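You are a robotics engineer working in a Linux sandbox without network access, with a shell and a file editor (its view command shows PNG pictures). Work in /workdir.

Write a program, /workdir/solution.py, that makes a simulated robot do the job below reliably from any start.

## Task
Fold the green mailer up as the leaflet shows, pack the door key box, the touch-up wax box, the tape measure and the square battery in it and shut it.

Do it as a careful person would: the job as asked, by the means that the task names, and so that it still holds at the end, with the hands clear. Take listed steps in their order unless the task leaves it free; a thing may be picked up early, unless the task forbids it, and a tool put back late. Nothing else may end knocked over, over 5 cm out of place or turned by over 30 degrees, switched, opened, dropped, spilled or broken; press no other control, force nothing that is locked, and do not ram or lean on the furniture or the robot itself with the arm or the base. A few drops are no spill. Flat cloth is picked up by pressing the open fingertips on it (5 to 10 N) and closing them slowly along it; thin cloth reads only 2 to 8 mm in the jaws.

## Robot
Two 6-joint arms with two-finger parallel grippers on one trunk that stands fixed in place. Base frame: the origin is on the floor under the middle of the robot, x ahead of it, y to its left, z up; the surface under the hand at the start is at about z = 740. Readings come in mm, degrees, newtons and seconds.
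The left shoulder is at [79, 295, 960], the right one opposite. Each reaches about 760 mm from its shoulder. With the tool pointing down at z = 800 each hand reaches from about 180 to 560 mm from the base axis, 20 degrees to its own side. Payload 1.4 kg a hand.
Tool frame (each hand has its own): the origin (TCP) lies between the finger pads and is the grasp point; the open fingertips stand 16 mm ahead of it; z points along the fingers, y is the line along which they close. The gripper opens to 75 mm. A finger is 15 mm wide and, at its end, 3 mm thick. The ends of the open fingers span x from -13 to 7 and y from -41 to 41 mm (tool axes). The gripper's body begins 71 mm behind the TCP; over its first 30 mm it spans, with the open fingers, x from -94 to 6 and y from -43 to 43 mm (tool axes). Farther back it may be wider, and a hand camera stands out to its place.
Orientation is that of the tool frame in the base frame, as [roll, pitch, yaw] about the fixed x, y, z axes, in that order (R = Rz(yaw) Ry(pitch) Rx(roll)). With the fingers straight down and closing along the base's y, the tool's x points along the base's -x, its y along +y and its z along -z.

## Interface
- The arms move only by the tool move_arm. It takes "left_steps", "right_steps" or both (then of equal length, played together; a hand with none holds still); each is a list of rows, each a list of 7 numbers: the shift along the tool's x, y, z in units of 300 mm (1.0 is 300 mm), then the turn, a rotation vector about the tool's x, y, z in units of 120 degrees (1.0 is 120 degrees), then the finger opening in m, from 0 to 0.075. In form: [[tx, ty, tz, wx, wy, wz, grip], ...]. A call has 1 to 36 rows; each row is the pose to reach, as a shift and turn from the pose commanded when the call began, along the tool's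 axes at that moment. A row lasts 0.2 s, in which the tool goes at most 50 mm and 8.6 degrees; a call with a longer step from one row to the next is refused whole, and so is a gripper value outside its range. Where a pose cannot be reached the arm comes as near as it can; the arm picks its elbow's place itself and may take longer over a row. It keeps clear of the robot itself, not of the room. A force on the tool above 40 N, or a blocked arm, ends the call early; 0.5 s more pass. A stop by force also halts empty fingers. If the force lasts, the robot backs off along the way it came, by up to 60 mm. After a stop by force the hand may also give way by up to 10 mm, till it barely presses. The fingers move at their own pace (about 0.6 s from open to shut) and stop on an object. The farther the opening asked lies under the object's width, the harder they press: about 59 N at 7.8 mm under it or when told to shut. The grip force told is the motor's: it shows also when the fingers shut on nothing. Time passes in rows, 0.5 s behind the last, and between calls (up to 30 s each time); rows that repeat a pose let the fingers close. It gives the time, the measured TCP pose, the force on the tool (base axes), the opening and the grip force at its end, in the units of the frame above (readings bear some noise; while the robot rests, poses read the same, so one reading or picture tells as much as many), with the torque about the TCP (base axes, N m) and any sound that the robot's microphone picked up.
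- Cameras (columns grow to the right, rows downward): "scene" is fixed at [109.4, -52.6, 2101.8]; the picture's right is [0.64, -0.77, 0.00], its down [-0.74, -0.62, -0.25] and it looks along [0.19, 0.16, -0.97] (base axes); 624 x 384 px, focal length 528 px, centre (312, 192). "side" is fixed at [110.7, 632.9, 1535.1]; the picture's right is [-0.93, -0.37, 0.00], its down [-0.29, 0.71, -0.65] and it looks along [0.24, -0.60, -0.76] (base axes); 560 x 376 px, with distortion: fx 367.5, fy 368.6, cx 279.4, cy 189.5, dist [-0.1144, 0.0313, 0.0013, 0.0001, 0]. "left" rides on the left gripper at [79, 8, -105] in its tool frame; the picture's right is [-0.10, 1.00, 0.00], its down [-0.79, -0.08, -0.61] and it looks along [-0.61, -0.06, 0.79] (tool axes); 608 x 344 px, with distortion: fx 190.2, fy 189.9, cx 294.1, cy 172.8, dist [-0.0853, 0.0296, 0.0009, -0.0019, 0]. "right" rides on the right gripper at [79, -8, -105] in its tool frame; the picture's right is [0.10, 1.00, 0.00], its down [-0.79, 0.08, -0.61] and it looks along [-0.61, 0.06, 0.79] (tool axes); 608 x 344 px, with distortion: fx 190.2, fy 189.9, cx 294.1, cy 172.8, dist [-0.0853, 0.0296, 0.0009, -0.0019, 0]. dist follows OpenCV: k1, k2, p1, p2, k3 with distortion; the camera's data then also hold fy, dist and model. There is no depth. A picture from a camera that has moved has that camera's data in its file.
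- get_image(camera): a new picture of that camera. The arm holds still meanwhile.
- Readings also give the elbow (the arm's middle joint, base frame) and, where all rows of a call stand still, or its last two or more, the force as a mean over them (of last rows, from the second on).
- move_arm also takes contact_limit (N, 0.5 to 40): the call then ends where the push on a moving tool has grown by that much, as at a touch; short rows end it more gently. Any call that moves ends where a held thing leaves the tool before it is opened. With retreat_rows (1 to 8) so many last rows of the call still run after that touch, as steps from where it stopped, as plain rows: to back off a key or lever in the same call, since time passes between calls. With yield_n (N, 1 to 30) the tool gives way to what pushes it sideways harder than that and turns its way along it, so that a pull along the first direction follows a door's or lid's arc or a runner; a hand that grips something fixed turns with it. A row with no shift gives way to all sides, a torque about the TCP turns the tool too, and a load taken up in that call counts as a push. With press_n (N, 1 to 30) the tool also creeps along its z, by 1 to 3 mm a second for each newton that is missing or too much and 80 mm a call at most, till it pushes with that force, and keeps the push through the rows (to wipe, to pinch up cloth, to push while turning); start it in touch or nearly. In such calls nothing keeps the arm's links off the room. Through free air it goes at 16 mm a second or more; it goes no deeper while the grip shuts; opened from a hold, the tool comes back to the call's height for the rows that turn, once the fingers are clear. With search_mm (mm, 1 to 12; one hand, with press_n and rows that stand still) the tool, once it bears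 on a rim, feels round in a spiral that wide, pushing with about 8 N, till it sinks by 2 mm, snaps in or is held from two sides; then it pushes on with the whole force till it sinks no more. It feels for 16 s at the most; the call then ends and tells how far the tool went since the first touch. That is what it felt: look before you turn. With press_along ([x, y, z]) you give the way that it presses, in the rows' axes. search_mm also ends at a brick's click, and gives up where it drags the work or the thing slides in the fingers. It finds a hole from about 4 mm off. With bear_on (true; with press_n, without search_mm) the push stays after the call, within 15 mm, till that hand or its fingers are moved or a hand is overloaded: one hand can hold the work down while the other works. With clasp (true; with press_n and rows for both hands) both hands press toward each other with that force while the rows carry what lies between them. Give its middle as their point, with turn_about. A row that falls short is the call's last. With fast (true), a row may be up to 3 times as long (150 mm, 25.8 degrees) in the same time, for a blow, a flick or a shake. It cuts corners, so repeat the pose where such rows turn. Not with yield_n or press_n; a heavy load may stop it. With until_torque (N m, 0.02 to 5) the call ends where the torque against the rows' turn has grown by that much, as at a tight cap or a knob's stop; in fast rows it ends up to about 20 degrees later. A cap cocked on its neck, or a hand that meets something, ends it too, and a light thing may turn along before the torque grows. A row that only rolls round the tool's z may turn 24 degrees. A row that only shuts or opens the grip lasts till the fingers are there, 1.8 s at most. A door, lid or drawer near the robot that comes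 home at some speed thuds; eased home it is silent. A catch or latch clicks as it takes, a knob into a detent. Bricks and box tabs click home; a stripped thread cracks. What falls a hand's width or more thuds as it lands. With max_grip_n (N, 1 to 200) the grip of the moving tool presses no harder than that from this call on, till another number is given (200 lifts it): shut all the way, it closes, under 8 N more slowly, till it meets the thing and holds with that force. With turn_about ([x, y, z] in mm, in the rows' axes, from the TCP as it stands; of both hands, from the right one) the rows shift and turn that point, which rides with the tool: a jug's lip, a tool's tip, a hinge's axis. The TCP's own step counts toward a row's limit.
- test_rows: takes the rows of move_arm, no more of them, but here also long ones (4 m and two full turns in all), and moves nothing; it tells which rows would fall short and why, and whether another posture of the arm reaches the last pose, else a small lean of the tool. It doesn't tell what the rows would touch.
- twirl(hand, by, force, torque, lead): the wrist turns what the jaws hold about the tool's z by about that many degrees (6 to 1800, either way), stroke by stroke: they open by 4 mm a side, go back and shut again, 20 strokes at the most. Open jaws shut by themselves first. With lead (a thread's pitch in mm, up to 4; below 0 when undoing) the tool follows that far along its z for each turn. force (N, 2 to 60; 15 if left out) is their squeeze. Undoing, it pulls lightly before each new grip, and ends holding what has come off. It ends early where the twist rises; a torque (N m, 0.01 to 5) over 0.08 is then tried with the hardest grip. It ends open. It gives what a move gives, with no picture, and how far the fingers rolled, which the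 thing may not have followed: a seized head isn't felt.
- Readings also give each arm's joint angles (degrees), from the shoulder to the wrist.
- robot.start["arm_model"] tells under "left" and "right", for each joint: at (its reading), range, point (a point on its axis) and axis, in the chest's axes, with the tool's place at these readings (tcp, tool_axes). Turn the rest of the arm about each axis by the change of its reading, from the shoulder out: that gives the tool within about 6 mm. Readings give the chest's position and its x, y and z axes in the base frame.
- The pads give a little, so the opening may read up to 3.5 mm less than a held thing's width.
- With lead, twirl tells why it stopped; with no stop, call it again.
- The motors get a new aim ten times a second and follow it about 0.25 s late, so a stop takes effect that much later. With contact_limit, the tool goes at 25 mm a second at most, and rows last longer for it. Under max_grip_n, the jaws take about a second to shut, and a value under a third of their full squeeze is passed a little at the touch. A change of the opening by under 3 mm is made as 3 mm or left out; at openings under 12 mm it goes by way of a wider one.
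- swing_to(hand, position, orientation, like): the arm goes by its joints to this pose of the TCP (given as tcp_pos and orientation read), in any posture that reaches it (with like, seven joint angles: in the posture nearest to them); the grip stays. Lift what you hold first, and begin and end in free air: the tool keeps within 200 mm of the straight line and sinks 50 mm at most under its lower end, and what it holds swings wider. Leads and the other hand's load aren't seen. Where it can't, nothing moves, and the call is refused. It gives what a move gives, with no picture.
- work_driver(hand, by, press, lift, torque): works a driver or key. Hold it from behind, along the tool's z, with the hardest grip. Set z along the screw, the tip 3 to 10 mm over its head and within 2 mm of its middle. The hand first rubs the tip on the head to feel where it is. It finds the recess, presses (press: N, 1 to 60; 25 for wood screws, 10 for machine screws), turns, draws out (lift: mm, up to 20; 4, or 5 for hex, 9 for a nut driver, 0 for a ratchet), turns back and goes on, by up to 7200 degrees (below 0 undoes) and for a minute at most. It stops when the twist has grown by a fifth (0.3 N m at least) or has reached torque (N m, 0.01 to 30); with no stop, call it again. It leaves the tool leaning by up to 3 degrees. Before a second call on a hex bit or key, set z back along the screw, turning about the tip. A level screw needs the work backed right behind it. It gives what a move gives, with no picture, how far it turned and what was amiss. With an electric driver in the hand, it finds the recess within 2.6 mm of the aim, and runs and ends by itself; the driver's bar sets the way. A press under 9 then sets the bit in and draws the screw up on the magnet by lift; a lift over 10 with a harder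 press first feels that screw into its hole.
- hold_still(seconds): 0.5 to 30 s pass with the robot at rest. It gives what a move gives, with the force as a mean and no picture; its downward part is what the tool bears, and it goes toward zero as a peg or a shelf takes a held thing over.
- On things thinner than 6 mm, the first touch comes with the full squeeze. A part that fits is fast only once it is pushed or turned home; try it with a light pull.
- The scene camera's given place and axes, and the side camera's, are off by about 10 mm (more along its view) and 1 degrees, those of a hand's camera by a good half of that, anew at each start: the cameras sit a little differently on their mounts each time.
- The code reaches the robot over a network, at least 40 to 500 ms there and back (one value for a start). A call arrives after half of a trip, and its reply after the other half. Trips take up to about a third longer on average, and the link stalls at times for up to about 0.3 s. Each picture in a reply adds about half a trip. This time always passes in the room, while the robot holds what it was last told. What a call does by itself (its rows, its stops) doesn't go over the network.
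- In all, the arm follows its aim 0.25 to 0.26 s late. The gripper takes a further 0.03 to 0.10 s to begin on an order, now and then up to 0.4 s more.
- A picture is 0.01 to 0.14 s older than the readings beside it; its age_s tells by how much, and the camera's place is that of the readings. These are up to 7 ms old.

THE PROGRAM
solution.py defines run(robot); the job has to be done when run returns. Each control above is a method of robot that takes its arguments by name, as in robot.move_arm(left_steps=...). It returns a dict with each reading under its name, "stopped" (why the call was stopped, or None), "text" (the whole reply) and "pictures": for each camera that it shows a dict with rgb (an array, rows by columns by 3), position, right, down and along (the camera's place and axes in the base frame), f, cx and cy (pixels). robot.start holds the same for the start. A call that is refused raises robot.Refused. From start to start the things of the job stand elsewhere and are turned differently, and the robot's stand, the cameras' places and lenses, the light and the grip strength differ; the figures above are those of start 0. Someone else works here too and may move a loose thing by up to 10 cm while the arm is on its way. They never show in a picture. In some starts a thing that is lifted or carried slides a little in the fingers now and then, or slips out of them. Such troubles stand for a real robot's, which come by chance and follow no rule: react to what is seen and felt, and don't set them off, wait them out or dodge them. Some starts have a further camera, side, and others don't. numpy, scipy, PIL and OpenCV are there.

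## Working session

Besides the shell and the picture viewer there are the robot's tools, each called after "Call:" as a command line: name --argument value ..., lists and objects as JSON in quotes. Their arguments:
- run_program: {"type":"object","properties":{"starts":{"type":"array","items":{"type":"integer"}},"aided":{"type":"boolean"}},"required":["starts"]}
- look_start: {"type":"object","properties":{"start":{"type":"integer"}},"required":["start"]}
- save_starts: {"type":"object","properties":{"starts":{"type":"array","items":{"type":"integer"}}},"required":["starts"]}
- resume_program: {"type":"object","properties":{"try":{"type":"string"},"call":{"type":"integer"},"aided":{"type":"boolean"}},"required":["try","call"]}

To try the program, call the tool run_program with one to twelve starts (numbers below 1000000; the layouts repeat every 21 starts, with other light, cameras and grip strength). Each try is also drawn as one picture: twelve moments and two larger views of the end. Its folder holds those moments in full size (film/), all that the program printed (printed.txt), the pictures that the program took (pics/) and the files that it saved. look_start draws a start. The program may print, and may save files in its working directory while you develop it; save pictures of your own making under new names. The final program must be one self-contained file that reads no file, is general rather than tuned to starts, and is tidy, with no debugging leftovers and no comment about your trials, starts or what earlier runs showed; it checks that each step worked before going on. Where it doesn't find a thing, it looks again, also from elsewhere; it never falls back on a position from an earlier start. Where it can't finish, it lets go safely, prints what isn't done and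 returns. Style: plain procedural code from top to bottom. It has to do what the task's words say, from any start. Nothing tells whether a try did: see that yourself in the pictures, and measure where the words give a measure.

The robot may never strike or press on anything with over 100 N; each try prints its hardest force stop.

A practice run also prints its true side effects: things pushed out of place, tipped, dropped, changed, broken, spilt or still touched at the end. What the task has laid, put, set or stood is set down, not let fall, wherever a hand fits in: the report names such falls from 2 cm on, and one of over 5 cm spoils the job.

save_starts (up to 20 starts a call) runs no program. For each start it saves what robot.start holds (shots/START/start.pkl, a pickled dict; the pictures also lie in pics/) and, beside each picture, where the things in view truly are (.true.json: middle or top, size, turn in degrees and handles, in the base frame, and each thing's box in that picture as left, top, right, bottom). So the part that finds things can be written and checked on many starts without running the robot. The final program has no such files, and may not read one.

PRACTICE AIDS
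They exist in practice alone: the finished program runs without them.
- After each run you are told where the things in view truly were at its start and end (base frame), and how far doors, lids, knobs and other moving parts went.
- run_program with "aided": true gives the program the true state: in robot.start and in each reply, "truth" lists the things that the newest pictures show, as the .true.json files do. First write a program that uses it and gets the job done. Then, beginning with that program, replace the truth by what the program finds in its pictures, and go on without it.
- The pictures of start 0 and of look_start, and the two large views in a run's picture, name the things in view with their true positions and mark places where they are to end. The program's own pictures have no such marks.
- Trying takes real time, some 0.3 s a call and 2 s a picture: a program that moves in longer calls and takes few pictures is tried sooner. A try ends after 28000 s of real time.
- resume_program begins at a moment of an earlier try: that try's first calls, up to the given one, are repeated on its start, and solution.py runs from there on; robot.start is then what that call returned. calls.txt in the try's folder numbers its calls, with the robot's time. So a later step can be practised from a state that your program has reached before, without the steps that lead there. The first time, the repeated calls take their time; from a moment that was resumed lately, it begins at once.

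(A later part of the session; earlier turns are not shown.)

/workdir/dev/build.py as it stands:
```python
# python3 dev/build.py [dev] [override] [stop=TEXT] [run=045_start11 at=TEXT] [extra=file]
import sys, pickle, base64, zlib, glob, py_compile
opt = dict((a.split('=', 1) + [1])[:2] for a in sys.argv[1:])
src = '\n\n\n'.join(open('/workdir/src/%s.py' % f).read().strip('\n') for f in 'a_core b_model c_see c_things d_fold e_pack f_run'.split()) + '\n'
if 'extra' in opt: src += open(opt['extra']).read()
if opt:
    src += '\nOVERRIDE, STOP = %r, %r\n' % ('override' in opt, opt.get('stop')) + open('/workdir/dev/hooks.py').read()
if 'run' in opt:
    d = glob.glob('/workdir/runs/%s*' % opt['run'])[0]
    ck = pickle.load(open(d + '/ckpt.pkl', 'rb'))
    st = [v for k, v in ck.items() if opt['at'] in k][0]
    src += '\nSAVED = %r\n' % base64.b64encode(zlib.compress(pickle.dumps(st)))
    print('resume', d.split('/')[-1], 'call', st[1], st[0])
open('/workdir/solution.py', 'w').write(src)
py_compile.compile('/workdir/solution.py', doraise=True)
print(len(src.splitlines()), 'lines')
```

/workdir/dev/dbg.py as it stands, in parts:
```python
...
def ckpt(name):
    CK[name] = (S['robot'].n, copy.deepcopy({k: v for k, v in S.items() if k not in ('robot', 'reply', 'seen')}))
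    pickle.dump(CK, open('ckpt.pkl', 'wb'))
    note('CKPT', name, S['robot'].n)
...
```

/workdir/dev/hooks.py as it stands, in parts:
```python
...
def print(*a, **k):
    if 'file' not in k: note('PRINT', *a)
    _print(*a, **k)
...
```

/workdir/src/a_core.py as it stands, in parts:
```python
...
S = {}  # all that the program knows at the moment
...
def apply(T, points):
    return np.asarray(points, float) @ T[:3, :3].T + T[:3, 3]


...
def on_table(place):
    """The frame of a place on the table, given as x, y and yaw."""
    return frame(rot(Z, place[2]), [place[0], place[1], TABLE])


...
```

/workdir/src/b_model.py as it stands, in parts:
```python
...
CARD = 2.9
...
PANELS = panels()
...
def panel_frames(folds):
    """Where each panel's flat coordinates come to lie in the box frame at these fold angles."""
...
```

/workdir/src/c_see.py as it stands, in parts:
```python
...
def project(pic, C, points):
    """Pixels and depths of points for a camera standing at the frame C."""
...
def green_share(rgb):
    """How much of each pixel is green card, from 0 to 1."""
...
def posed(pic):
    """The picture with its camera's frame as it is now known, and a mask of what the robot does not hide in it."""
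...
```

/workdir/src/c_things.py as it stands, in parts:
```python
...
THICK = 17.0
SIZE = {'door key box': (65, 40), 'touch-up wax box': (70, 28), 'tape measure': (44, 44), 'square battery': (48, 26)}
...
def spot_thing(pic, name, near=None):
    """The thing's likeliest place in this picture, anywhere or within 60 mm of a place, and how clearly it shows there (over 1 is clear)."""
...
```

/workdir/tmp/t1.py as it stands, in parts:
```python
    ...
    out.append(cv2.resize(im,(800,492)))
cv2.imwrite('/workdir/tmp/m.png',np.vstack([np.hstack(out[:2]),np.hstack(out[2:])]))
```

Call:
run_program --starts '[11,0]' --aided true

```text
start 11: the program ran to its end; ended at 1023 s after 416 calls; force stops 0; side effects: none; picture: runs/045_start11/film.png
truly, at the start (base frame, mm): green mailer middle [469.0, 137.0, 741.0], turned 179.0 degrees; door key box middle [395.0, 387.0, 748.0], turned 0.0 degrees; green mailer inside top [469.0, 133.0, 743.0], turned 179.0 degrees; touch-up wax box middle [521.0, 399.0, 748.0], turned 165.0 degrees; tape measure middle [532.0, -152.0, 748.0], turned 99.0 degrees; square battery middle [340.0, -327.0, 748.0], turned -6.0 degrees; green mailer right front ear middle [362.0, 221.0, 741.0], turned to -0.0 degrees (shut 90.0, open 0.0); green mailer right inner wall middle [287.0, 140.0, 741.0], turned to 0.0 degrees (shut 90.0, open 0.0); green mailer right wall top middle [319.0, 140.0, 741.0], turned to 0.0 degrees (shut 90.0, open 0.0); green mailer right outer wall middle [351.0, 139.0, 741.0], turned to 0.0 degrees (shut 90.0, open 0.0); green mailer front wall middle [471.0, 219.0, 741.0], turned to -0.0 degrees (shut 90.0, open 0.0); green mailer right back ear middle [358.0, 57.0, 741.0], turned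 to 0.0 degrees (shut 90.0, open 0.0); green mailer back wall middle [467.0, 53.0, 741.0], turned to 0.0 degrees (shut 90.0, open 0.0); green mailer left front ear middle [579.0, 216.0, 741.0], turned to -0.0 degrees (shut 90.0, open 0.0); green mailer right lid wing middle [367.0, -26.0, 742.0], turned to -0.0 degrees (shut 90.0, open 0.0); green mailer left outer wall middle [586.0, 134.0, 741.0], turned to -0.0 degrees (shut 90.0, open 0.0)
truly, at the end (base frame, mm): green mailer middle [387.0, -1.0, 741.0], turned -89.0 degrees; door key box middle [387.0, 47.0, 751.0], turned -1.0 degrees; green mailer inside top [391.0, -1.0, 743.0], turned -89.0 degrees; touch-up wax box middle [390.0, -1.0, 751.0], turned -179.0 degrees; tape measure middle [417.0, -60.0, 765.0], turned 31.0 degrees; square battery middle [365.0, -47.0, 751.0], turned -89.0 degrees; green mailer right lid wing middle [446.0, -98.0, 853.0], turned to 0.8 degrees (shut 90.0, open 0.0); green mailer left lid wing middle [433.0, 97.0, 853.0], turned to 22.7 degrees (shut 90.0, open 0.0); green mailer right wall top middle [390.0, -86.0, 799.0], turned to 92.3 degrees (shut 90.0, open 0.0); green mailer left wall top middle [385.0, 84.0, 800.0], turned to 88.1 degrees (shut 90.0, open 0.0); green mailer tuck flap middle [427.0, 0.0, 921.0], turned to 49.1 degrees (shut 90.0, open 0.0); green mailer right outer wall middle [390.0, -89.0, 771.0], turned to 89.5 degrees (shut 90.0, open 0.0); green mailer right inner wall middle [389.0, -82.0, 771.0], turned to 87.0 degrees (shut 90.0, open 0.0); green mailer left outer wall middle [385.0, 88.0, 771.0], turned to 89.5 degrees (shut 90.0, open 0.0); green mailer right front ear middle [360.0, -87.0, 769.0], turned to 89.5 degrees (shut 90.0, open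 0.0); green mailer right back ear middle [420.0, -85.0, 769.0], turned to 89.5 degrees (shut 90.0, open 0.0)
truly, parts that move: green mailer right front ear turns from 90 (shut) to 0 (open) degrees: -0 at the start, -1.6 to 172 on the way, 89.5 at the end; green mailer right inner wall turns from 90 (shut) to 0 (open) degrees: 0 at the start, 0 to 108 on the way, 87 at the end; green mailer right wall top turns from 90 (shut) to 0 (open) degrees: 0 at the start, -0.1 to 94.1 on the way, 92.3 at the end; green mailer right outer wall turns from 90 (shut) to 0 (open) degrees: 0 at the start, 0 to 90.7 on the way, 89.5 at the end; green mailer front wall turns from 90 (shut) to 0 (open) degrees: -0 at the start, -0 to 135.3 on the way, 90.5 at the end; green mailer right back ear turns from 90 (shut) to 0 (open) degrees: 0 at the start, -1 to 154.4 on the way, 89.5 at the end; green mailer back wall turns from 90 (shut) to 0 (open) degrees: 0 at the start, -0.1 to 142.7 on the way, 89.3 at the end; green mailer left front ear turns from 90 (shut) to 0 (open) degrees: -0 at the start, -1.6 to 172 on the way, 89.5 at the end
Trouble with packing the touch-up wax box: the touch-up wax box is no longer where it was.
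Not done: folding the left wing failed. The mailer is not packed and shut.

start 0: the program ran to its end; ended at 272 s after 166 calls; force stops 0; side effects: none; picture: runs/045_start0/film.png
truly, at the start (base frame, mm): green mailer middle [306.0, 79.0, 741.0], turned -109.0 degrees; door key box middle [444.0, 371.0, 748.0], turned -135.0 degrees; green mailer inside top [310.0, 78.0, 743.0], turned -109.0 degrees; touch-up wax box middle [242.0, 336.0, 748.0], turned 58.0 degrees; tape measure middle [434.0, -235.0, 748.0], turned 77.0 degrees; square battery middle [466.0, -160.0, 748.0], turned 101.0 degrees; green mailer right outer wall middle [268.0, -32.0, 741.0], turned to -0.0 degrees (shut 90.0, open 0.0); green mailer right wall top middle [257.0, -62.0, 741.0], turned to 0.0 degrees (shut 90.0, open 0.0); green mailer left wall top middle [355.0, 221.0, 741.0], turned to 0.0 degrees (shut 90.0, open 0.0); green mailer left outer wall middle [345.0, 190.0, 741.0], turned to -0.0 degrees (shut 90.0, open 0.0); green mailer left inner wall middle [366.0, 251.0, 741.0], turned to 0.0 degrees (shut 90.0, open 0.0); green mailer right inner wall middle [247.0, -92.0, 741.0], turned to 0.0 degrees (shut 90.0, open 0.0); green mailer left front ear middle [265.0, 209.0, 741.0], turned to -0.0 degrees (shut 90.0, open 0.0); green mailer right back ear middle [348.0, -50.0, 741.0], turned to 0.0 degrees (shut 90.0, open 0.0); green mailer right front ear middle [193.0, 3.0, 741.0], turned to -0.0 degrees (shut 90.0, open 0.0); green mailer left back ear middle [419.0, 155.0, 741.0], turned to 0.0 degrees (shut 90.0, open 0.0)
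truly, at the end (base frame, mm): green mailer middle [369.0, 48.0, 742.0], turned -170.0 degrees; door key box middle [444.0, 371.0, 748.0], turned -135.0 degrees; green mailer inside top [370.0, 44.0, 743.0], turned -170.0 degrees; touch-up wax box middle [347.0, 354.0, 748.0], turned 2.0 degrees; tape measure middle [447.0, -338.0, 748.0], turned 90.0 degrees; square battery middle [540.0, -333.0, 748.0], turned -149.0 degrees; green mailer tuck flap middle [410.0, -191.0, 742.0], turned to 0.2 degrees (shut 90.0, open 0.0); green mailer lid middle [397.0, -114.0, 741.0], turned to 0.0 degrees (shut 90.0, open 0.0); green mailer front wall middle [355.0, 129.0, 742.0], turned to 0.0 degrees (shut 90.0, open 0.0); green mailer right lid wing middle [300.0, -131.0, 742.0], turned to 0.3 degrees (shut 90.0, open 0.0); green mailer left front ear middle [462.0, 147.0, 742.0], turned to 0.2 degrees (shut 90.0, open 0.0); green mailer left lid wing middle [494.0, -98.0, 742.0], turned to 0.3 degrees (shut 90.0, open 0.0); green mailer back wall middle [383.0, -34.0, 742.0], turned to -0.1 degrees (shut 90.0, open 0.0); green mailer right front ear middle [248.0, 110.0, 742.0], turned to 0.1 degrees (shut 90.0, open 0.0); green mailer left outer wall middle [485.0, 68.0, 742.0], turned to 0.1 degrees (shut 90.0, open 0.0); green mailer right back ear middle [276.0, -51.0, 742.0], turned to 0.3 degrees (shut 90.0, open 0.0)
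truly, parts that move: green mailer right outer wall turns from 90 (shut) to 0 (open) degrees: -0 at the start, -0 to 0.1 on the way, 0 at the end; green mailer right wall top turns from 90 (shut) to 0 (open) degrees: 0 at the start, 0 to 0 on the way, 0 at the end; green mailer left wall top turns from 90 (shut) to 0 (open) degrees: 0 at the start, 0 to 0 on the way, -0 at the end; green mailer left outer wall turns from 90 (shut) to 0 (open) degrees: -0 at the start, -0 to 0.1 on the way, 0.1 at the end; green mailer left inner wall turns from 90 (shut) to 0 (open) degrees: 0 at the start, 0 to 0 on the way, -0 at the end; green mailer right inner wall turns from 90 (shut) to 0 (open) degrees: 0 at the start, 0 to 0 on the way, 0 at the end; green mailer left front ear turns from 90 (shut) to 0 (open) degrees: -0 at the start, -0 to 0.2 on the way, 0.2 at the end; green mailer right back ear turns from 90 (shut) to 0 (open) degrees: 0 at the start, 0 to 0.3 on the way, 0.3 at the end
Not done: laying the mailer crosswise failed. The mailer is not packed and shut.
```

```bash
cd /workdir; grep -v "^  [0-9]" runs/045_start11/log.txt | cut -c1-260
```

```text
CAL [473.1 132.9 178.2] [469. 137. 179. 741.   0.] {'left': array([ 1.3, -0.4, -0.1, -2.6,  2.2, -0.6, -3.5, -0.9, -1.7,  0.1,  0.4, -0.5,  0.1,  0.2, -0.1, -0.2,  0. ]), 'right': array([-0.9,  0.6, -0.3,  1.7,  1.1,  4.8,  3.5,  0.9,  0.7, -0.2, -0.1, -0.3,  
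SURVEY 37 (473,133,178) err [0.  0.5 0. ]  cpu 0.6
THING door key box [401.7 384.3  -1. ] true [402.8 384.   -0.8] [748.   0.] in box [  79.4 -248.5]
THING touch-up wax box [527.3 395.3 -17.9] true [528.9 394.1 164.2] [748.   0.] in box [ -45.9 -263.5]
THING tape measure [ 529.  -156.   -84.1] true [ 531.9 -157.    98.2] [748.   0.] in box [-65.  287.5]
THING square battery [ 338.  -307.7  -17.7] true [ 337.3 -329.2   -6.8] [748.   0.] in box [121.1 445.1]
OVERRIDE square battery
ATTEMPT putting the touch-up wax box aside call 37 t70
ATTEMPT putting the door key box aside call 37 t70
ATTEMPT putting the square battery aside call 37 t70
ATTEMPT putting the tape measure aside call 37 t70
   SPOT tape measure 3.0 [ 530.7 -157.7  -80.1] true [ 531.9 -157.    98.2]
SURVEY 53 (472,136,178) err [ 0.3  0.6 -0.2]  cpu 0.4
THING tape measure [ 525.7 -323.3  -75.1] true [ 532.1 -347.    90.2] [748.   0.] in box [-69.4 456.7]
OVERRIDE tape measure
ATTEMPT laying the mailer crosswise call 53 t102
SURVEY 63 (409,53,177) err [ 0.  -0.2 -0.1]  cpu 0.7
SURVEY 73 (396,42,177) err [ 0.7 -0.9  0. ]  cpu 0.7
ATTEMPT creasing the front and back walls call 73 t140
SURVEY 96 (392,45,178) err [-1.3 -1.1  0.4] Fr=55/52 Ba=29/29 cpu 1.4
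ATTEMPT raising the front and back walls call 96 t201
SURVEY 112 (389,20,177) err [-0.2  3.3  0.4] Fr=87/76 Ba=83/82 RO=-5 cpu 1.3
ATTEMPT turning the mailer call 112 t277
SURVEY 124 (395,0,-90) err [ 3.1 -0.7  0.5] Fr=78 Ba=81 cpu 1.3
ATTEMPT turning the left ears in call 124 t308
SURVEY 132 (390,1,-90) err [ 0.  -0.9  0.5] Fr=88/84 Ba=78/78 cpu 0.5
SURVEY 145 (392,0,-91) err [-0.2 -1.   0.4] Fr=87/84 Ba=65/65 LFE=0/100 LBE=95/89 cpu 1.1
OVERRIDE left front ear
ATTEMPT turning the right ears in call 145 t371
SURVEY 152 (398,7,-92) err [ 2.  -1.   0.7] Fr=79 Ba=68 LFE=102/100 LBE=95/89 cpu 0.9
SURVEY 160 (390,-1,-89) err [-0.5 -1.7  0.9] Fr=88/83 Ba=67/68 LFE=102/100 LBE=95/89 cpu 0.5
SURVEY 173 (391,0,-88) err [-0.6 -1.1  0.4] Fr=88/84 Ba=63/64 RFE=91/99 LFE=102/100 RBE=91/89 LBE=97/89 cpu 1.0
ATTEMPT closing the right side wall call 173 t446
SURVEY 211 (386,5,-89) err [-0.6  0.6  0.1] Fr=90/89 Ba=88/88 RFE=83/90 LFE=102/100 RBE=85 LBE=98/89 RO=91 RT=98 RI=90/102 cpu 1.3
ATTEMPT closing the left side wall call 211 t540
SURVEY 218 (381,3,-89) err [-1.7  0.5  0.1] Fr=91 Ba=88 RFE=82 LFE=102/100 RBE=83 LBE=101/89 RO=91/90 RT=99/77 RI=90/102 cpu 0.9
OVERRIDE right top
OVERRIDE right inner
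SURVEY 226 (390,-2,-90) err [-0.8 -0.9 -0.6] Fr=87/90 Ba=87/88 RFE=82/90 LFE=102/100 RBE=80/90 LBE=102 RO=92/90 RT=73/77 RI=103/102 cpu 0.5
SURVEY 253 (389,-12,-92) err [ 0.5 -2.   0.2] Fr=85/90 Ba=86/89 Li=5/-0 RFE=82/90 LFE=103/90 RBE=77/90 LBE=101 RO=91/90 LO=88 RT=68/77 LT=89 RI=104/102 LI=90 cpu 0.9
OVERRIDE left front ear
OVERRIDE right back ear
SURVEY 260 (385,-10,-93) err [-0.5  0.5 -0.3] Fr=92 Ba=86 Li=5/0 RFE=83/90 LFE=82 RBE=83/90 LBE=100 RO=92/90 LO=90 RT=62/77 LT=84/88 RI=106/102 LI=92 cpu 0.7
OVERRIDE right top
THING door key box [401.7 383.7  -1. ] true [402.8 384.   -0.8] [748.   0.] in box [-394.3   -4.2]
THING touch-up wax box [527.  394.7 -17.9] true [528.9 394.1 164.2] [748.   0.] in box [-412.1  120.3]
THING tape measure [ 534.3 -347.7  -90. ] true [ 532.1 -347.    90.2] [748.   0.] in box [328.7 167.9]
THING square battery [ 338.  -308.   -18.7] true [ 337.3 -329.2   -6.8] [748.   0.] in box [299.8 -30.3]
OVERRIDE square battery
ATTEMPT packing the door key box call 260 t646
   SPOT door key box 2.3 [404.3 386.3  -1. ] true [402.8 384.   -0.8]
SURVEY 278 (384,-11,-93) err [-0.7  0.2 -0.3] Fr=93 Ba=86 Li=5 RFE=84/90 LFE=81 RBE=82/90 LBE=96 RO=91/90 LO=90/90 RT=78/77 LT=77/88 RI=111/102 LI=93 cpu 0.7
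FIND FAILED the door key box is not to be seen
THING door key box None true [387.7  36.1  -4.8] [751.   0.] in box 
OVERRIDE door key box
ATTEMPT packing the touch-up wax box call 304 t736
   SPOT touch-up wax box 0.2 [488.3 407.3 -14.9] true [528.9 394.1 164.2]
PRINT Trouble with packing the touch-up wax box: the touch-up wax box is no longer where it was.
SURVEY 312 (384,-11,-93) err [-1.1 -0.1 -0.4] Fr=92 Ba=86 Li=5/0 RFE=83/90 LFE=81 RBE=82/90 LBE=89 RO=91/90 LO=90 RT=76/77 LT=69/88 RI=113/102 LI=96 cpu 0.7
OVERRIDE left top
THING touch-up wax box [530.  392.3 -17.9] true [528.9 394.1 164.2] [748.   0.] in box [-410.7  123.4]
   SPOT touch-up wax box 1.6 [530.7 396.7 -15.9] true [528.9 394.1 164.2]
SURVEY 330 (384,-11,-93) err [-1.3  0.1 -0.2] Fr=92 Ba=87 Li=4/0 RFE=83/90 LFE=81 RBE=82/90 LBE=81 RO=90/90 LO=90 RT=73/77 LT=89/88 RI=116/102 LI=102 cpu 0.7
OVERRIDE right inner
THING touch-up wax box [388.7  -7.3  -3. ] true [387.   -8.8 176.2] [751.   0.] in box [-3.7  4.8]
ATTEMPT packing the tape measure call 330 t784
   SPOT tape measure 0.6 [ 510.  -359.   -60.3] true [ 532.1 -347.    90.2]
   SPOT tape measure 0.8 [ 519.3 -365.   -30.6] true [ 532.1 -347.    90.2]
   SPOT tape measure 3.2 [ 530.3 -347.7  -89. ] true [ 532.1 -347.    90.2]
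SURVEY 352 (393,15,-95) err [-0.3  0.1 -0.3] Fr=93 Ba=86 RFE=83 LFE=79/90 RBE=81 LBE=80/90 RO=91/90 LO=90/90 RT=67/92 LT=84/88 RI=104 LI=106/91 cpu 0.6
OVERRIDE right top
OVERRIDE left inner
THING tape measure [422.  -78.   32.7] true [415.5 -47.3  25.2] [765.  90.] in box [90.2 37.2]
OVERRIDE tape measure
ATTEMPT packing the square battery call 352 t828
   SPOT square battery 3.3 [ 335.3 -332.    -5.9] true [ 337.3 -329.2   -6.8]
SURVEY 370 (393,15,-95) err [-0.5  0.2 -0.4] Fr=93 Ba=86 RFE=83 LFE=79/90 RBE=81 LBE=80/90 RO=90/90 LO=90/90 RT=88/92 LT=78/88 RI=101 LI=93/91 cpu 0.7
THING square battery [366.7 -29.7 -95. ] true [365.7 -27.5 -94.8] [751.   0.] in box [ 47.1 -22. ]
ATTEMPT folding the tuck flap call 370 t869
SURVEY 378 (392,2,-90) err [-0.5 -1.8 -0.1] Fr=88/91 Ba=85/90 Li=5/-1 RFE=83/90 LFE=79/90 RBE=79/90 LBE=79 RO=91/90 LO=89 RT=85/92 LT=76 RI=102/87 LI=93 cpu 0.4
OVERRIDE right inner
SURVEY 389 (392,4,-91) err [-0.8 -0.2 -0.9] Fr=87/91 Ba=86/90 Li=8/1 Tu=45 RFE=83/90 LFE=80/90 RBE=77/90 LBE=80 LW=5 RO=93/90 LO=90 RT=83/92 LT=75 RI=88/87 LI=94 cpu 0.9
OVERRIDE right back ear
ATTEMPT folding the left wing call 389 t918
SURVEY 397 (393,4,-91) err [-0.4  0.3 -0.2] Fr=87/90 Ba=84/89 Li=5/-1 Tu=46 RFE=83/90 LFE=81/90 RBE=87/90 LBE=80 LW=30 RO=94/90 LO=90 RT=80/92 LT=74 RI=89/88 LI=94 cpu 0.8
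SURVEY 405 (393,4,-91) err [-0.1  0.1 -0.2] Fr=87/90 Ba=85/89 Li=5/-1 Tu=47 RFE=83/90 LFE=81/90 RBE=85/90 LBE=80 LW=29 RO=94/90 LO=90 RT=78/92 LT=73 RI=90/88 LI=94 cpu 0.9
OVERRIDE right top
SURVEY 413 (393,4,-91) err [ 0.2 -0.  -0.1] Fr=87/90 Ba=85/89 Li=4/-2 Tu=47 RFE=83/90 LFE=81/90 RBE=84/90 LBE=80 LW=28 RO=94/90 LO=90 RT=91/92 LT=71 RI=90/88 LI=94 cpu 0.9
PRINT Not done: folding the left wing failed. The mailer is not packed and shut.
END t1023 calls 416
```

```bash
cd /workdir; cat runs/045_start0/log.txt | cut -c1-200 | grep -v "stand_back\|calibrate" | head -90
```

```text
CAL [ 306.9   74.4 -110. ] [ 306.   79. -109.  741.    0.] {'left': array([ 0.7, -0.8,  1.6, -3.1, -0.7, -0.5, -1.8, -0.9, -0.9,  0.6,  1.1,  0. , -0.2,  0.2,  0.1, -0.2,  0.1]), 'right': array([-0.5,
SURVEY 37 (307,75,-110) err [ 0.4  1.  -0. ]  cpu 0.6
  38 t66 find_things:7 l(5,64,184) w75 F(-2,-8,-2) box(307,74,-110) 
  39 t67 find_things:8 l(3,66,184) w75 F(-1,-8,-2) box(307,74,-110) 
  42 t74 find_things:7 l(-354,-41,174) w75 F(-2,5,1) box(307,74,-110) 
  43 t75 find_things:8 l(-354,-41,174) w75 F(-3,5,1) box(307,74,-110) 
THING door key box [444.  363.7  43.4] true [ 450.  364. -136.] [748.   0.] in box [-317.6   29.7]
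THING touch-up wax box [245.3 337.7  57.4] true [247.4 332.5  57. ] [748.   0.] in box [-225.2 -148. ]
THING tape measure [ 427.3 -243.7  -12.9] true [ 429.5 -241.8   76. ] [748.   0.] in box [258.7 222. ]
THING square battery [ 462.7 -164.3  -77.1] true [ 462.8 -167.3  100. ] [748.   0.] in box [172.1 228. ]
ATTEMPT putting the door key box aside call 46 t81
ATTEMPT putting the touch-up wax box aside call 46 t81
  47 t85 pick_up:7 l(-224,-150,65) w75 F(-3,4,-1) box(307,74,-110) 
   SPOT touch-up wax box 3.2 [296.7 368.   55.4] true [302.  369.5  56. ]
  49 t87 pick_up:7 l(-271,-109,67) w75 F(-3,3,0) box(307,74,-110) 
   SPOT touch-up wax box 3.4 [299.  367.3  55.4] true [302.  369.5  56. ]
  51 t89 pick_up:16 l(-269,-113,32) w52 F(-1,0,3) box(307,74,-110) 
  52 t91 pick_up:17 l(-270,-110,6) w52 F(-2,-1,4) box(307,74,-110) 
  53 t92 pick_up:18 l(-271,-109,6) w27 F(1,-4,2) box(307,74,-110) 
  54 t94 pick_up:21 l(-273,-107,35) w27 F(1,0,-4) box(307,74,-110) 
  55 t97 carry:4 l(-270,-56,33) w27 F(1,-4,2) box(307,74,-110) 
  56 t98 put_down:2 l(-269,-58,25) w27 F(0,0,3) box(307,74,-110) 
  57 t100 put_down:3 l(-269,-55,6) w27 F(-2,0,2) box(307,74,-110) 
  58 t101 put_down:6 l(-270,-54,6) w42 F(-2,2,-2) box(307,74,-110) 
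  59 t102 put_down:7 l(-271,-53,31) w42 F(-1,-1,-2) box(307,74,-110) 
  60 t104 put_down:8 l(-273,-49,87) w42 F(0,0,-3) box(307,74,-110) 
SURVEY 64 (308,75,-110) err [ 0.6  0.7 -0.1]  cpu 0.6
THING touch-up wax box [351. 347.   1.] true [352.7 348.7   1. ] [748.   0.] in box [-270.3  -52.4]
ATTEMPT putting the tape measure aside call 64 t107
  65 t113 pick_up:7 r(260,219,63) w75 F(-3,6,-1) box(307,74,-110) 
   SPOT tape measure 3.2 [ 428.7 -243.   -12.9] true [ 429.5 -241.8   76. ]
  67 t114 pick_up:16 r(257,220,33) w68 F(0,1,2) box(307,74,-110) 
  68 t116 pick_up:17 r(258,223,8) w68 F(0,0,4) box(307,74,-110) 
  69 t118 pick_up:18 r(257,221,7) w44 F(0,0,3) box(307,74,-110) 
  70 t119 pick_up:21 r(258,220,31) w43 F(0,0,-4) box(307,74,-110) 
  71 t122 carry:4 r(355,267,35) w43 F(0,-7,2) box(307,74,-110) 
  72 t122 put_down:2 r(353,269,29) w43 F(1,-2,1) box(307,74,-110) 
  73 t124 put_down:3 r(353,267,8) w43 F(0,1,4) box(307,74,-110) 
  74 t126 put_down:6 r(353,269,8) w57 F(0,0,3) box(307,74,-110) 
  75 t127 put_down:7 r(352,268,27) w57 F(0,0,-4) box(307,74,-110) 
  76 t128 put_down:8 r(351,273,84) w57 F(-1,-1,-3) box(307,74,-110) 
SURVEY 80 (307,75,-110) err [ 0.5  0.8 -0.1]  cpu 0.6
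THING tape measure [ 437.7 -345.3  -91. ] true [ 440.7 -345.    89. ] [748.   0.] in box [350.4 266.5]
ATTEMPT putting the square battery aside call 80 t132
  81 t140 pick_up:7 r(171,225,67) w75 F(3,-2,2) box(307,74,-110) 
   SPOT square battery 4.8 [ 461.7 -164.   -79.1] true [ 462.8 -167.3  100. ]
  83 t141 pick_up:16 r(174,226,34) w50 F(-1,-1,3) box(307,74,-110) 
  84 t143 pick_up:17 r(170,226,7) w50 F(0,0,3) box(307,74,-110) 
  85 t144 pick_up:18 r(172,227,6) w26 F(0,0,1) box(307,74,-110) 
  86 t146 pick_up:21 r(173,226,30) w26 F(-1,0,-3) box(307,74,-110) 
  87 t153 carry:4 r(323,349,28) w26 F(-3,8,-2) box(307,74,-110) 
  88 t154 put_down:2 r(323,350,23) w26 F(-2,0,2) box(307,74,-110) 
  89 t156 put_down:3 r(323,353,8) w26 F(-1,0,3) box(307,74,-110) 
  90 t157 put_down:6 r(320,353,8) w40 F(0,1,3) box(307,74,-110) 
  91 t158 put_down:7 r(322,352,27) w40 F(-1,0,-4) box(307,74,-110) 
  92 t160 put_down:8 r(321,356,85) w40 F(-1,0,-3) box(307,74,-110) 
SURVEY 96 (307,75,-110) err [ 0.3  0.7 -0.1]  cpu 0.7
THING square battery [ 530.7 -340.    27.7] true [ 533.8 -341.6 -150. ] [748.   0.] in box [313.3 352.3]
ATTEMPT laying the mailer crosswise call 96 t162
  97 t166 drag_blank:17 l(-59,-38,91) w0 F(-1,5,-1) r(83,74,95) w0 F(0,0,3) box(307,74,-110) 
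  98 t168 drag_blank:18 l(-61,-34,29) w0 F(0,0,3) r(86,78,26) w0 F(-1,0,2) box(307,74,-110) 
  99 t170 drag_blank:19 l(-59,-33,5) w0 F(-2,-1,11) r(80,79,3) w0 F(3,1,8) box(307,74,-110) 
  100 t174 drag_blank:20 l(-52,65,4) w0 F(-1,-9,7) r(102,37,4) w0 F(-3,6,4) box(342,64,-140) 
  101 t176 drag_blank:21 l(-58,64,15) w0 F(1,8,-3) r(117,32,15) w0 F(0,-1,-3) box(342,64,-140) 
  102 t178 drag_blank:22 l(-58,72,91) w0 F(0,0,-2) r(116,34,91) w0 F(-1,0,-3) box(342,64,-140) 
SURVEY 106 (343,64,-140) err [ 0.8 -0.1 -0.3]  cpu 0.6
  107 t184 drag_blank:17 l(-16,-65,92) w0 F(-3,4,-1) r(50,147,95) w0 F(0,0,2) box(342,64,-140) 
  108 t185 drag_blank:18 l(-17,-64,28) w0 F(-1,0,2) r(54,150,28) w0 F(0,0,2) box(342,64,-140) 
  109 t187 drag_blank:19 l(-19,-61,4) w0 F(0,-1,11) r(50,148,3) w0 F(0,1,8) box(342,64,-140) 
  110 t191 drag_blank:20 l(-48,2,5) w0 F(3,-8,7) r(118,118,4) w0 F(-5,5,3) box(360,44,-163) 
  111 t193 drag_blank:21 l(-55,-4,15) w0 F(-2,6,-3) r(133,117,15) w0 F(1,-1,-4) box(361,45,-163) 
  112 t194 drag_blank:22 l(-59,2,91) w0 F(0,0,-3) r(130,119,93) w0 F(0,-1,-2) box(361,45,-163) 
SURVEY 116 (361,45,-163) err [-0.4 -0.3 -0.1]  cpu 0.6
  117 t200 drag_blank:17 l(6,-62,96) w0 F(0,-1,3) r(32,158,93) w0 F(-2,0,2) box(361,45,-163) 
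  118 t202 drag_blank:18 l(5,-64,28) w0 F(0,0,1) r(36,162,28) w0 F(0,-1,3) box(361,45,-163) 
  119 t204 drag_blank:19 l(1,-61,5) w0 F(1,0,9) r(31,160,2) w0 F(1,2,7) box(361,45,-163) 
  120 t206 drag_blank:20 l(-9,-53,5) w0 F(8,-4,7) r(56,150,4) w0 F(-7,3,3) box(363,42,-167) 
  121 t208 drag_blank:21 l(-17,-54,15) w0 F(-4,4,-3) r(70,153,17) w0 F(2,-1,-2) box(366,42,-168) 
  122 t210 drag_blank:22 l(-26,-50,91) w0 F(0,0,-2) r(68,150,92) w0 F(0,0,-3) box(366,42,-168) 
SURVEY 126 (366,42,-167) err [-0.5 -0.3  0.6]  cpu 0.5
  127 t215 drag_blank:17 l(4,-60,96) w0 F(-1,-1,2) r(31,158,94) w0 F(-1,0,2) box(366,42,-168) 
  128 t216 drag_blank:18 l(4,-63,29) w0 F(1,1,2) r(34,162,28) w0 F(0,-1,3) box(366,42,-168) 
  129 t218 drag_blank:19 l(1,-61,4) w0 F(1,1,10) r(30,160,2) w0 F(1,1,8) box(366,42,-168) 
  130 t221 drag_blank:20 l(-3,-59,5) w0 F(8,-4,8) r(49,149,4) w0 F(-7,3,4) box(366,41,-169) 
  131 t223 drag_blank:21 l(-10,-60,15) w0 F(-5,3,-2) r(62,153,19) w0 F(1,-1,-2) box(369,42,-170) 
  132 t224 drag_blank:22 l(-16,-56,91) w0 F(0,0,-3) r(61,152,91) w0 F(0,0,-4) box(369,42,-170) 
SURVEY 136 (368,42,-170) err [-1.  -0.7  0.3]  cpu 0.5
  137 t230 drag_blank:17 l(5,-61,94) w0 F(0,0,3) r(23,158,94) w0 F(1,0,1) box(369,42,-170) 
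  138 t232 drag_blank:18 l(4,-62,28) w0 F(0,1,2) r(25,161,28) w0 F(0,-1,2) box(369,42,-170) 
  139 t233 drag_blank:19 l(2,-60,5) w0 F(0,-1,9) r(21,160,3) w0 F(2,2,7) box(369,42,-170) 
```

View /workdir/runs/045_start11/film.png

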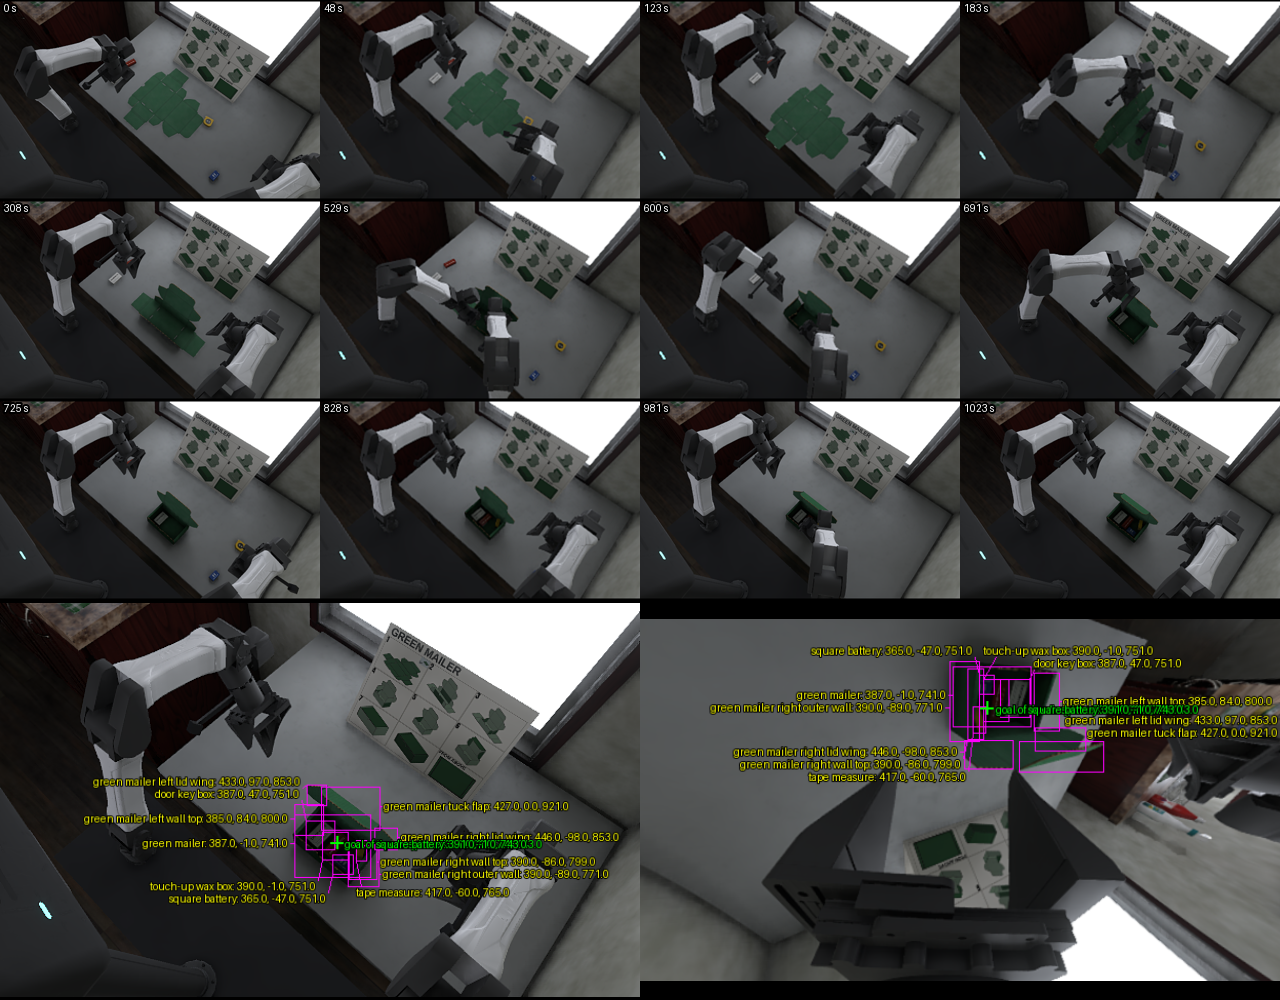

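```bash
cd /workdir
sed -n '/folding the tuck/,$p' runs/045_start11/log.txt | cut -c1-230 | grep -v stand_back | head -40; ls runs/045_start11 | head -80 | tr '\n' ' '; ls runs/045_start11/pics | wc -l; du -sh runs/045*
```

```text
ATTEMPT folding the tuck flap call 370 t869
  371 t875 take_front:4 r(137,-86,115) w54 F(-2,5,-1) box(393,15,-95) Fr=90 RFE=90 RBE=90 RO=90 RT=92 RI=87
  372 t877 take_front:5 r(46,-60,82) w54 F(3,-4,0) box(393,15,-95) Fr=90 Ba=89 RFE=90 RBE=90 RO=90 RT=92 LT=88 RI=87
  373 t879 take_front:6 r(48,-59,37) w54 F(-1,0,3) box(393,15,-95) Fr=90 Ba=89 RFE=90 LFE=90 RBE=90 RO=90 RT=92 RI=87
  374 t880 take_front:7 r(46,-50,38) w3 F(2,-5,2) box(394,17,-96) Fr=91 Ba=89 RFE=90 LFE=90 RBE=90 RO=90 RT=92 RI=87
  375 t883 slide_to_work:5 r(64,-46,39) w3 F(3,-6,1) box(392,5,-90) Fr=91 Ba=90 RFE=90 LFE=90 RBE=90 RO=90 RT=92 RI=87
  376 t885 take_front:11 r(44,-56,35) w3 F(1,3,14) box(392,4,-90) Fr=91 Ba=90 RFE=90 LFE=90 RBE=90 RO=90 RT=92 RI=87
SURVEY 378 (392,2,-90) err [-0.5 -1.8 -0.1] Fr=88/91 Ba=85/90 Li=5/-1 RFE=83/90 LFE=79/90 RBE=79/90 LBE=79 RO=91/90 LO=89 RT=85/92 LT=76 RI=102/87 LI=93 cpu 0.4
OVERRIDE right inner
  379 t891 crease_tuck:1 l(-100,53,214) w50 F(-1,8,0) box(392,4,-90) Fr=91 Ba=90 RFE=90 RBE=90 RO=90 RT=92 RI=87
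  380 t893 crease_tuck:2 l(-44,52,197) w50 F(-1,1,3) box(392,4,-90) Fr=91 Ba=90 RFE=90 RBE=90 RO=90 RT=92 RI=87
  381 t895 crease_tuck:3 l(-43,54,196) w2 F(-2,-6,0) box(392,4,-90) Fr=91 Ba=90 RFE=90 RBE=90 RO=90 RT=92 RI=87
  383 t906 crease_tuck:6 l(-43,57,167) w2 F(-3,-4,5) box(392,4,-90) Fr=91 Li=-11 Tu=95 RFE=90 RBE=89 RO=90 RT=92 LT=88 RI=87
  384 t909 crease_tuck:7 l(-43,29,184) w2 F(0,4,0) box(393,4,-90) Fr=91 Ba=90 Tu=49 RFE=90 RBE=90 RO=90 RT=92 RI=87
  385 t911 crease_tuck:8 l(-45,31,183) w24 F(-1,1,4) box(393,4,-90) Fr=91 Ba=90 Tu=49 RFE=90 RBE=90 RO=90 RT=92 RI=87
  386 t912 crease_tuck:9 l(-108,11,208) w24 F(2,4,-1) box(393,4,-90) Fr=91 Ba=90 Tu=49 RFE=90 RBE=90 RO=90 RT=92 RI=87
SURVEY 389 (392,4,-91) err [-0.8 -0.2 -0.9] Fr=87/91 Ba=86/90 Li=8/1 Tu=45 RFE=83/90 LFE=80/90 RBE=77/90 LBE=80 LW=5 RO=93/90 LO=90 RT=83/92 LT=75 RI=88/87 LI=94 cpu 0.9
OVERRIDE right back ear
ATTEMPT folding the left wing call 389 t918
  390 t924 fold_wing:5 l(-228,14,136) w0 F(1,0,2) box(393,4,-91) Fr=91 Ba=90 RFE=90 LFE=90 RBE=90 RO=90 RT=92 RI=87
  391 t927 fold_wing:6 l(-116,74,104) w0 F(-3,4,-3) box(393,4,-91) Fr=91 RFE=90 RBE=90 LBE=90 RO=90 LO=90 RT=92 LT=88 RI=87
  393 t940 fold_wing:7 l(-40,66,124) w0 F(-3,-8,3) box(393,4,-91) Fr=90 Li=-9 Tu=49 RFE=90 RBE=89 LW=15 RO=90 RT=92 LT=88 RI=87
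  394 t945 fold_wing:8 l(-180,6,123) w0 F(2,-1,-4) box(393,4,-91) Fr=90 Ba=89 RFE=90 RBE=90 LW=24 RO=90 RT=92 LT=88 RI=87
SURVEY 397 (393,4,-91) err [-0.4  0.3 -0.2] Fr=87/90 Ba=84/89 Li=5/-1 Tu=46 RFE=83/90 LFE=81/90 RBE=87/90 LBE=80 LW=30 RO=94/90 LO=90 RT=80/92 LT=74 RI=89/88 LI=94 cpu 0.8
  398 t955 fold_wing:5 l(-226,15,135) w0 F(0,1,2) box(393,4,-91) Fr=90 Ba=89 RFE=90 LFE=90 RBE=90 RO=90 RT=92 RI=88
  399 t958 fold_wing:6 l(-115,75,104) w0 F(-1,5,-2) box(393,4,-91) Fr=90 RFE=90 RBE=90 LBE=90 LW=24 RO=90 LO=90 RT=92 LT=88 RI=88
  401 t971 fold_wing:7 l(-40,66,124) w0 F(-3,-7,2) box(393,4,-91) Fr=90 Li=-9 Tu=49 RFE=90 RBE=89 LW=15 RO=90 RT=92 LT=88 RI=88
  402 t976 fold_wing:8 l(-179,8,126) w0 F(3,-4,0) box(393,4,-91) Fr=90 Ba=89 RFE=90 RBE=90 LW=23 RO=90 RT=92 LT=88 RI=88
SURVEY 405 (393,4,-91) err [-0.1  0.1 -0.2] Fr=87/90 Ba=85/89 Li=5/-1 Tu=47 RFE=83/90 LFE=81/90 RBE=85/90 LBE=80 LW=29 RO=94/90 LO=90 RT=78/92 LT=73 RI=90/88 LI=94 cpu 0.9
OVERRIDE right top
  406 t987 fold_wing:5 l(-227,15,136) w0 F(0,1,3) box(393,4,-91) Fr=90 Ba=89 RFE=90 LFE=90 RBE=90 RO=90 RT=92 RI=88
  407 t989 fold_wing:6 l(-115,73,104) w0 F(-2,6,-4) box(393,4,-91) Fr=90 RFE=90 RBE=90 LBE=90 LW=23 RO=90 LO=90 RT=92 LT=88 RI=88
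  409 t1002 fold_wing:7 l(-40,65,124) w0 F(-4,-7,2) box(393,4,-91) Fr=90 Li=-8 Tu=49 RFE=90 RBE=89 LW=14 RO=90 RT=92 LT=88 RI=88
  410 t1007 fold_wing:8 l(-180,7,124) w0 F(2,-3,0) box(393,4,-91) Fr=90 Ba=89 RFE=90 RBE=90 LW=23 RO=90 RT=92 LT=88 RI=88
SURVEY 413 (393,4,-91) err [ 0.2 -0.  -0.1] Fr=87/90 Ba=85/89 Li=4/-2 Tu=47 RFE=83/90 LFE=81/90 RBE=84/90 LBE=80 LW=28 RO=94/90 LO=90 RT=91/92 LT=71 RI=90/88 LI=94 cpu 0.9
PRINT Not done: folding the left wing failed. The mailer is not packed and shut.
  414 t1015 let_go:12 r(49,-56,32) w19 F(1,1,-4) box(389,-4,-90) Fr=90 Ba=89 RFE=90 LFE=90 RBE=90 RO=90 RT=92 RI=87
  415 t1019 let_go:13 r(96,-52,147) w19 F(-1,-1,-3) box(389,-4,-90) Fr=90 Ba=89 Tu=49 RFE=90 RBE=90 RO=90 RT=92 RI=87
END t1023 calls 416
cal_0033.pkl calls.txt ckpt.pkl film film.png find_0304.pkl log.txt pics printed.txt solution.py spot_0039.pkl spot_0262.pkl spot_0306.pkl spot_0314.pkl spot_0332.pkl spot_0334.pkl spot_0336.pkl spot_0354.pkl survey_0037.pkl survey_0053.pkl survey_0063.pkl survey_0073.pkl survey_0096.pkl survey_0112.pkl survey_0124.pkl survey_0132.pkl survey_0145.pkl survey_0152.pkl survey_0160.pkl survey_0173.pkl survey_0211.pkl survey_0218.pkl survey_0226.pkl survey_0253.pkl survey_0260.pkl survey_0278.pkl survey_0312.pkl survey_0330.pkl survey_0352.pkl survey_0370.pkl survey_0378.pkl survey_0389.pkl survey_0397.pkl survey_0405.pkl survey_0413.pkl 218
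57M	runs/045_start0
98M	runs/045_start11
```

```bash
cd /workdir; cat > dev/off.py <<'EOF'
# offline helpers on hook pickles
import pickle, glob, sys, copy, time
for f in 'a_core b_model c_see c_things d_fold e_pack f_run'.split(): exec(open('/workdir/src/%s.py' % f).read())
np.set_printoptions(precision=1, suppress=True, linewidth=220)
def short(n): return ''.join(w[0] for w in n.split()).upper() if ' ' in n else n[0].upper() + n[1]
def load(path, when='after'):
    d = pickle.load(open(path, 'rb')); S.clear(); S.update(copy.deepcopy(d.get(when) or d['after']))
    for p in d['pics']:
        p['rgb'] = p['rgb'].astype(np.float32); p['green'] = green_share(p['rgb'])
    return d
def mapped(d, name='green mailer'):
    if name not in d['truth']: return None
    T = (np.eye(4) if d['map'] is None else d['map']) @ on_table(d['truth'][name][:3])
    return np.r_[T[:2, 3], np.degrees(np.arctan2(T[1, 0], T[0, 0]))]
def view(pic, gamma=0.6, scale=2, crop=None, lines=(), mask=True):
    im = (255 * (pic['rgb'] / 255) ** gamma).astype(np.uint8)
    if mask and 'clear' in pic: im = (im * (0.65 + 0.35 * pic['clear'][..., None])).astype(np.uint8)
    im = cv2.resize(im, None, fx=scale, fy=scale, interpolation=cv2.INTER_CUBIC)
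    for pts, col in lines:
        cv2.polylines(im, [np.round(8 * ((project(pic, pic['camera'], pts)[0] + 0.5) * scale - 0.5)).astype(np.int32)], True, col, 1, cv2.LINE_AA, 3)
    if crop is not None:
        c, w, h = crop
        x, y = ((project(pic, pic['camera'], c)[0] + 0.5) * scale).astype(int)
        im = np.pad(im, ((2000, 2000), (2000, 2000), (0, 0)))[2000 + y - h // 2:2000 + y + h // 2, 2000 + x - w // 2:2000 + x + w // 2]
    return np.ascontiguousarray(im)
def thing_line(name, place, col, z=THICK): return apply(on_table(place), np.array([(1, 1, 0), (1, -1, 0), (-1, -1, 0), (-1, 1, 0)]) * [*np.divide(SIZE[name], 2), 0] + z * Z), col
def box_lines(place, folds, col=(255, 255, 0), only=None):
    F = panel_frames(folds)
    return [(apply(on_table(place) @ F[n], np.pad(np.array(PANELS[n][3], float), ((0, 0), (0, 1))) + CARD / 2 * Z), col) for n in PANELS if only is None or n in only]
def sheet(ims, cols, path='/workdir/tmp/m.png', tags=None):
    h, w = max(i.shape[0] for i in ims), max(i.shape[1] for i in ims)
    out = np.zeros((h * -(-len(ims) // cols), w * cols, 3), np.uint8)
    for k, im in enumerate(ims):
        im = im if im.ndim == 3 else np.repeat(np.clip(im * 255, 0, 255).astype(np.uint8)[..., None], 3, 2)
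        im = im.copy()
        if tags: cv2.putText(im, str(tags[k]), (3, 12), 0, 0.42, (255, 255, 255), 1, cv2.LINE_AA)
        out[k // cols * h:k // cols * h + im.shape[0], k % cols * w:k % cols * w + im.shape[1]] = im
    cv2.imwrite(path, out[..., ::-1])
EOF
cat > tmp/v1.py <<'EOF'
exec(open('/workdir/dev/off.py').read())
ims=[]
d=load(sorted(glob.glob('runs/045_start0/survey*'))[-1])
for p in map(posed,d['pics']): ims.append(view(p,scale=1))
d=load('runs/045_start11/survey_0037.pkl')
for p in map(posed,d['pics']):
    n='square battery'; c,pl=spot_thing(p,n); print(p['name'],c,pl)
    ims.append(view(p,scale=1,lines=[thing_line(n,mapped(d,n),(0,255,0))]+([thing_line(n,pl,(255,0,0))] if pl is not None else [])))
for k,n in ((306,'touch-up wax box'),(332,'tape measure')):
    d=load('runs/045_start11/spot_%04d.pkl'%k); p=posed(d['pics'][-1])
    ims.append(view(p,scale=1,lines=[thing_line(n,mapped(d,n),(0,255,0))]))
sheet(ims,2)
EOF
python3 tmp/v1.py; grep -n "def fold_wing" -B12 -A26 dev/act.py
```

```text
scene 0.10291084445762655 [149.3 130.7  78.1]
left 1.9066283254952712 [ 338.  -307.7  -17.7]
right 0.7085573273800642 [ 350.  -320.7   77.1]
291-
292-
293-def on_wing(hand, angle, radius=39):
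294-    s = -side_of(hand)
295-    _, out, near, twist = between(WING_COURSE, angle)
296-    point = [s * (77 + radius * cos(angle) + 3 * sin(angle)), 54 - 9 * cos(angle) - radius * sin(angle) + 3 * cos(angle), 108]
297-    return pose(point, [-s * sin(out) / cos(out), sin(near) / cos(near), -1], [-s * cos(twist), -sin(twist), 0])
298-
299-
300-WING_COURSE = np.array(((-45, 55, -15, 0), (0, 55, -15, 0), (45, 50, 0, 0), (90, 42, 20, 10), (125, 38, 30, 10), (175, 34, 38, 10)))
301-
302-
303:def fold_wing(hand):
304-    s = -side_of(hand)
305-    start = shifted(on_wing(hand, 0), in_box([0, 30, 0]))
306-    travel(hand, shifted(start, in_box([s * 110, -60, 30])), grip=0)
307-    move(hand, shifted(start, in_box([s * 50, 0, 10])), start); state('at wing', hand)
308-    for a in range(0, 171, 15):
309-        move(hand, pressing(hand, on_wing(hand, a), in_box([-s * sin(a), -cos(a), 0]) * 4.5), step=6); state('wing %d' % a, hand)
310-    move(hand, rest=10); state('wing', hand, other(hand))
311-    move(hand, *[on_wing(hand, a) for a in range(165, 59, -15)], shifted(on_wing(hand, 60), in_box([s * 80, -10, 20])), step=15); state('let go', hand)
312-
313-
314-def lid_frame(panel, lid, tuck=0):
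315-    return panel_frames({'back': 90, 'lid': lid, 'tuck': tuck})[panel]
316-
317-
318-def holding_tuck(hand, lid, tuck, out=0, slant=12):
319-    s = -side_of(hand)
320-    return pose([s * (44 + out), 246, CARD / 2], [-s * cos(slant), -sin(slant), 0], -Y, box=S['box'] @ lid_frame('tuck', lid, tuck))
321-
322-
323-def crease_tuck(hand):
324-    move(hand, holding_tuck(hand, 0, 0, 130), holding_tuck(hand, 0, 0, 50), grip=50)
325-    move(hand, holding_tuck(hand, 0, 0), step=12)
326-    move(hand, grip=0, rest=3); state('tuck taken', hand)
327-    path = [holding_tuck(hand, -a / 7, a) for a in range(10, 121, 5)]
328-    path = [T for T in path if joints_for(hand, T)[1] > 2]
329-    move(hand, *path, turn=4, rest=15); state('tuck %d' % (5 + 5 * len(path)), hand)
```

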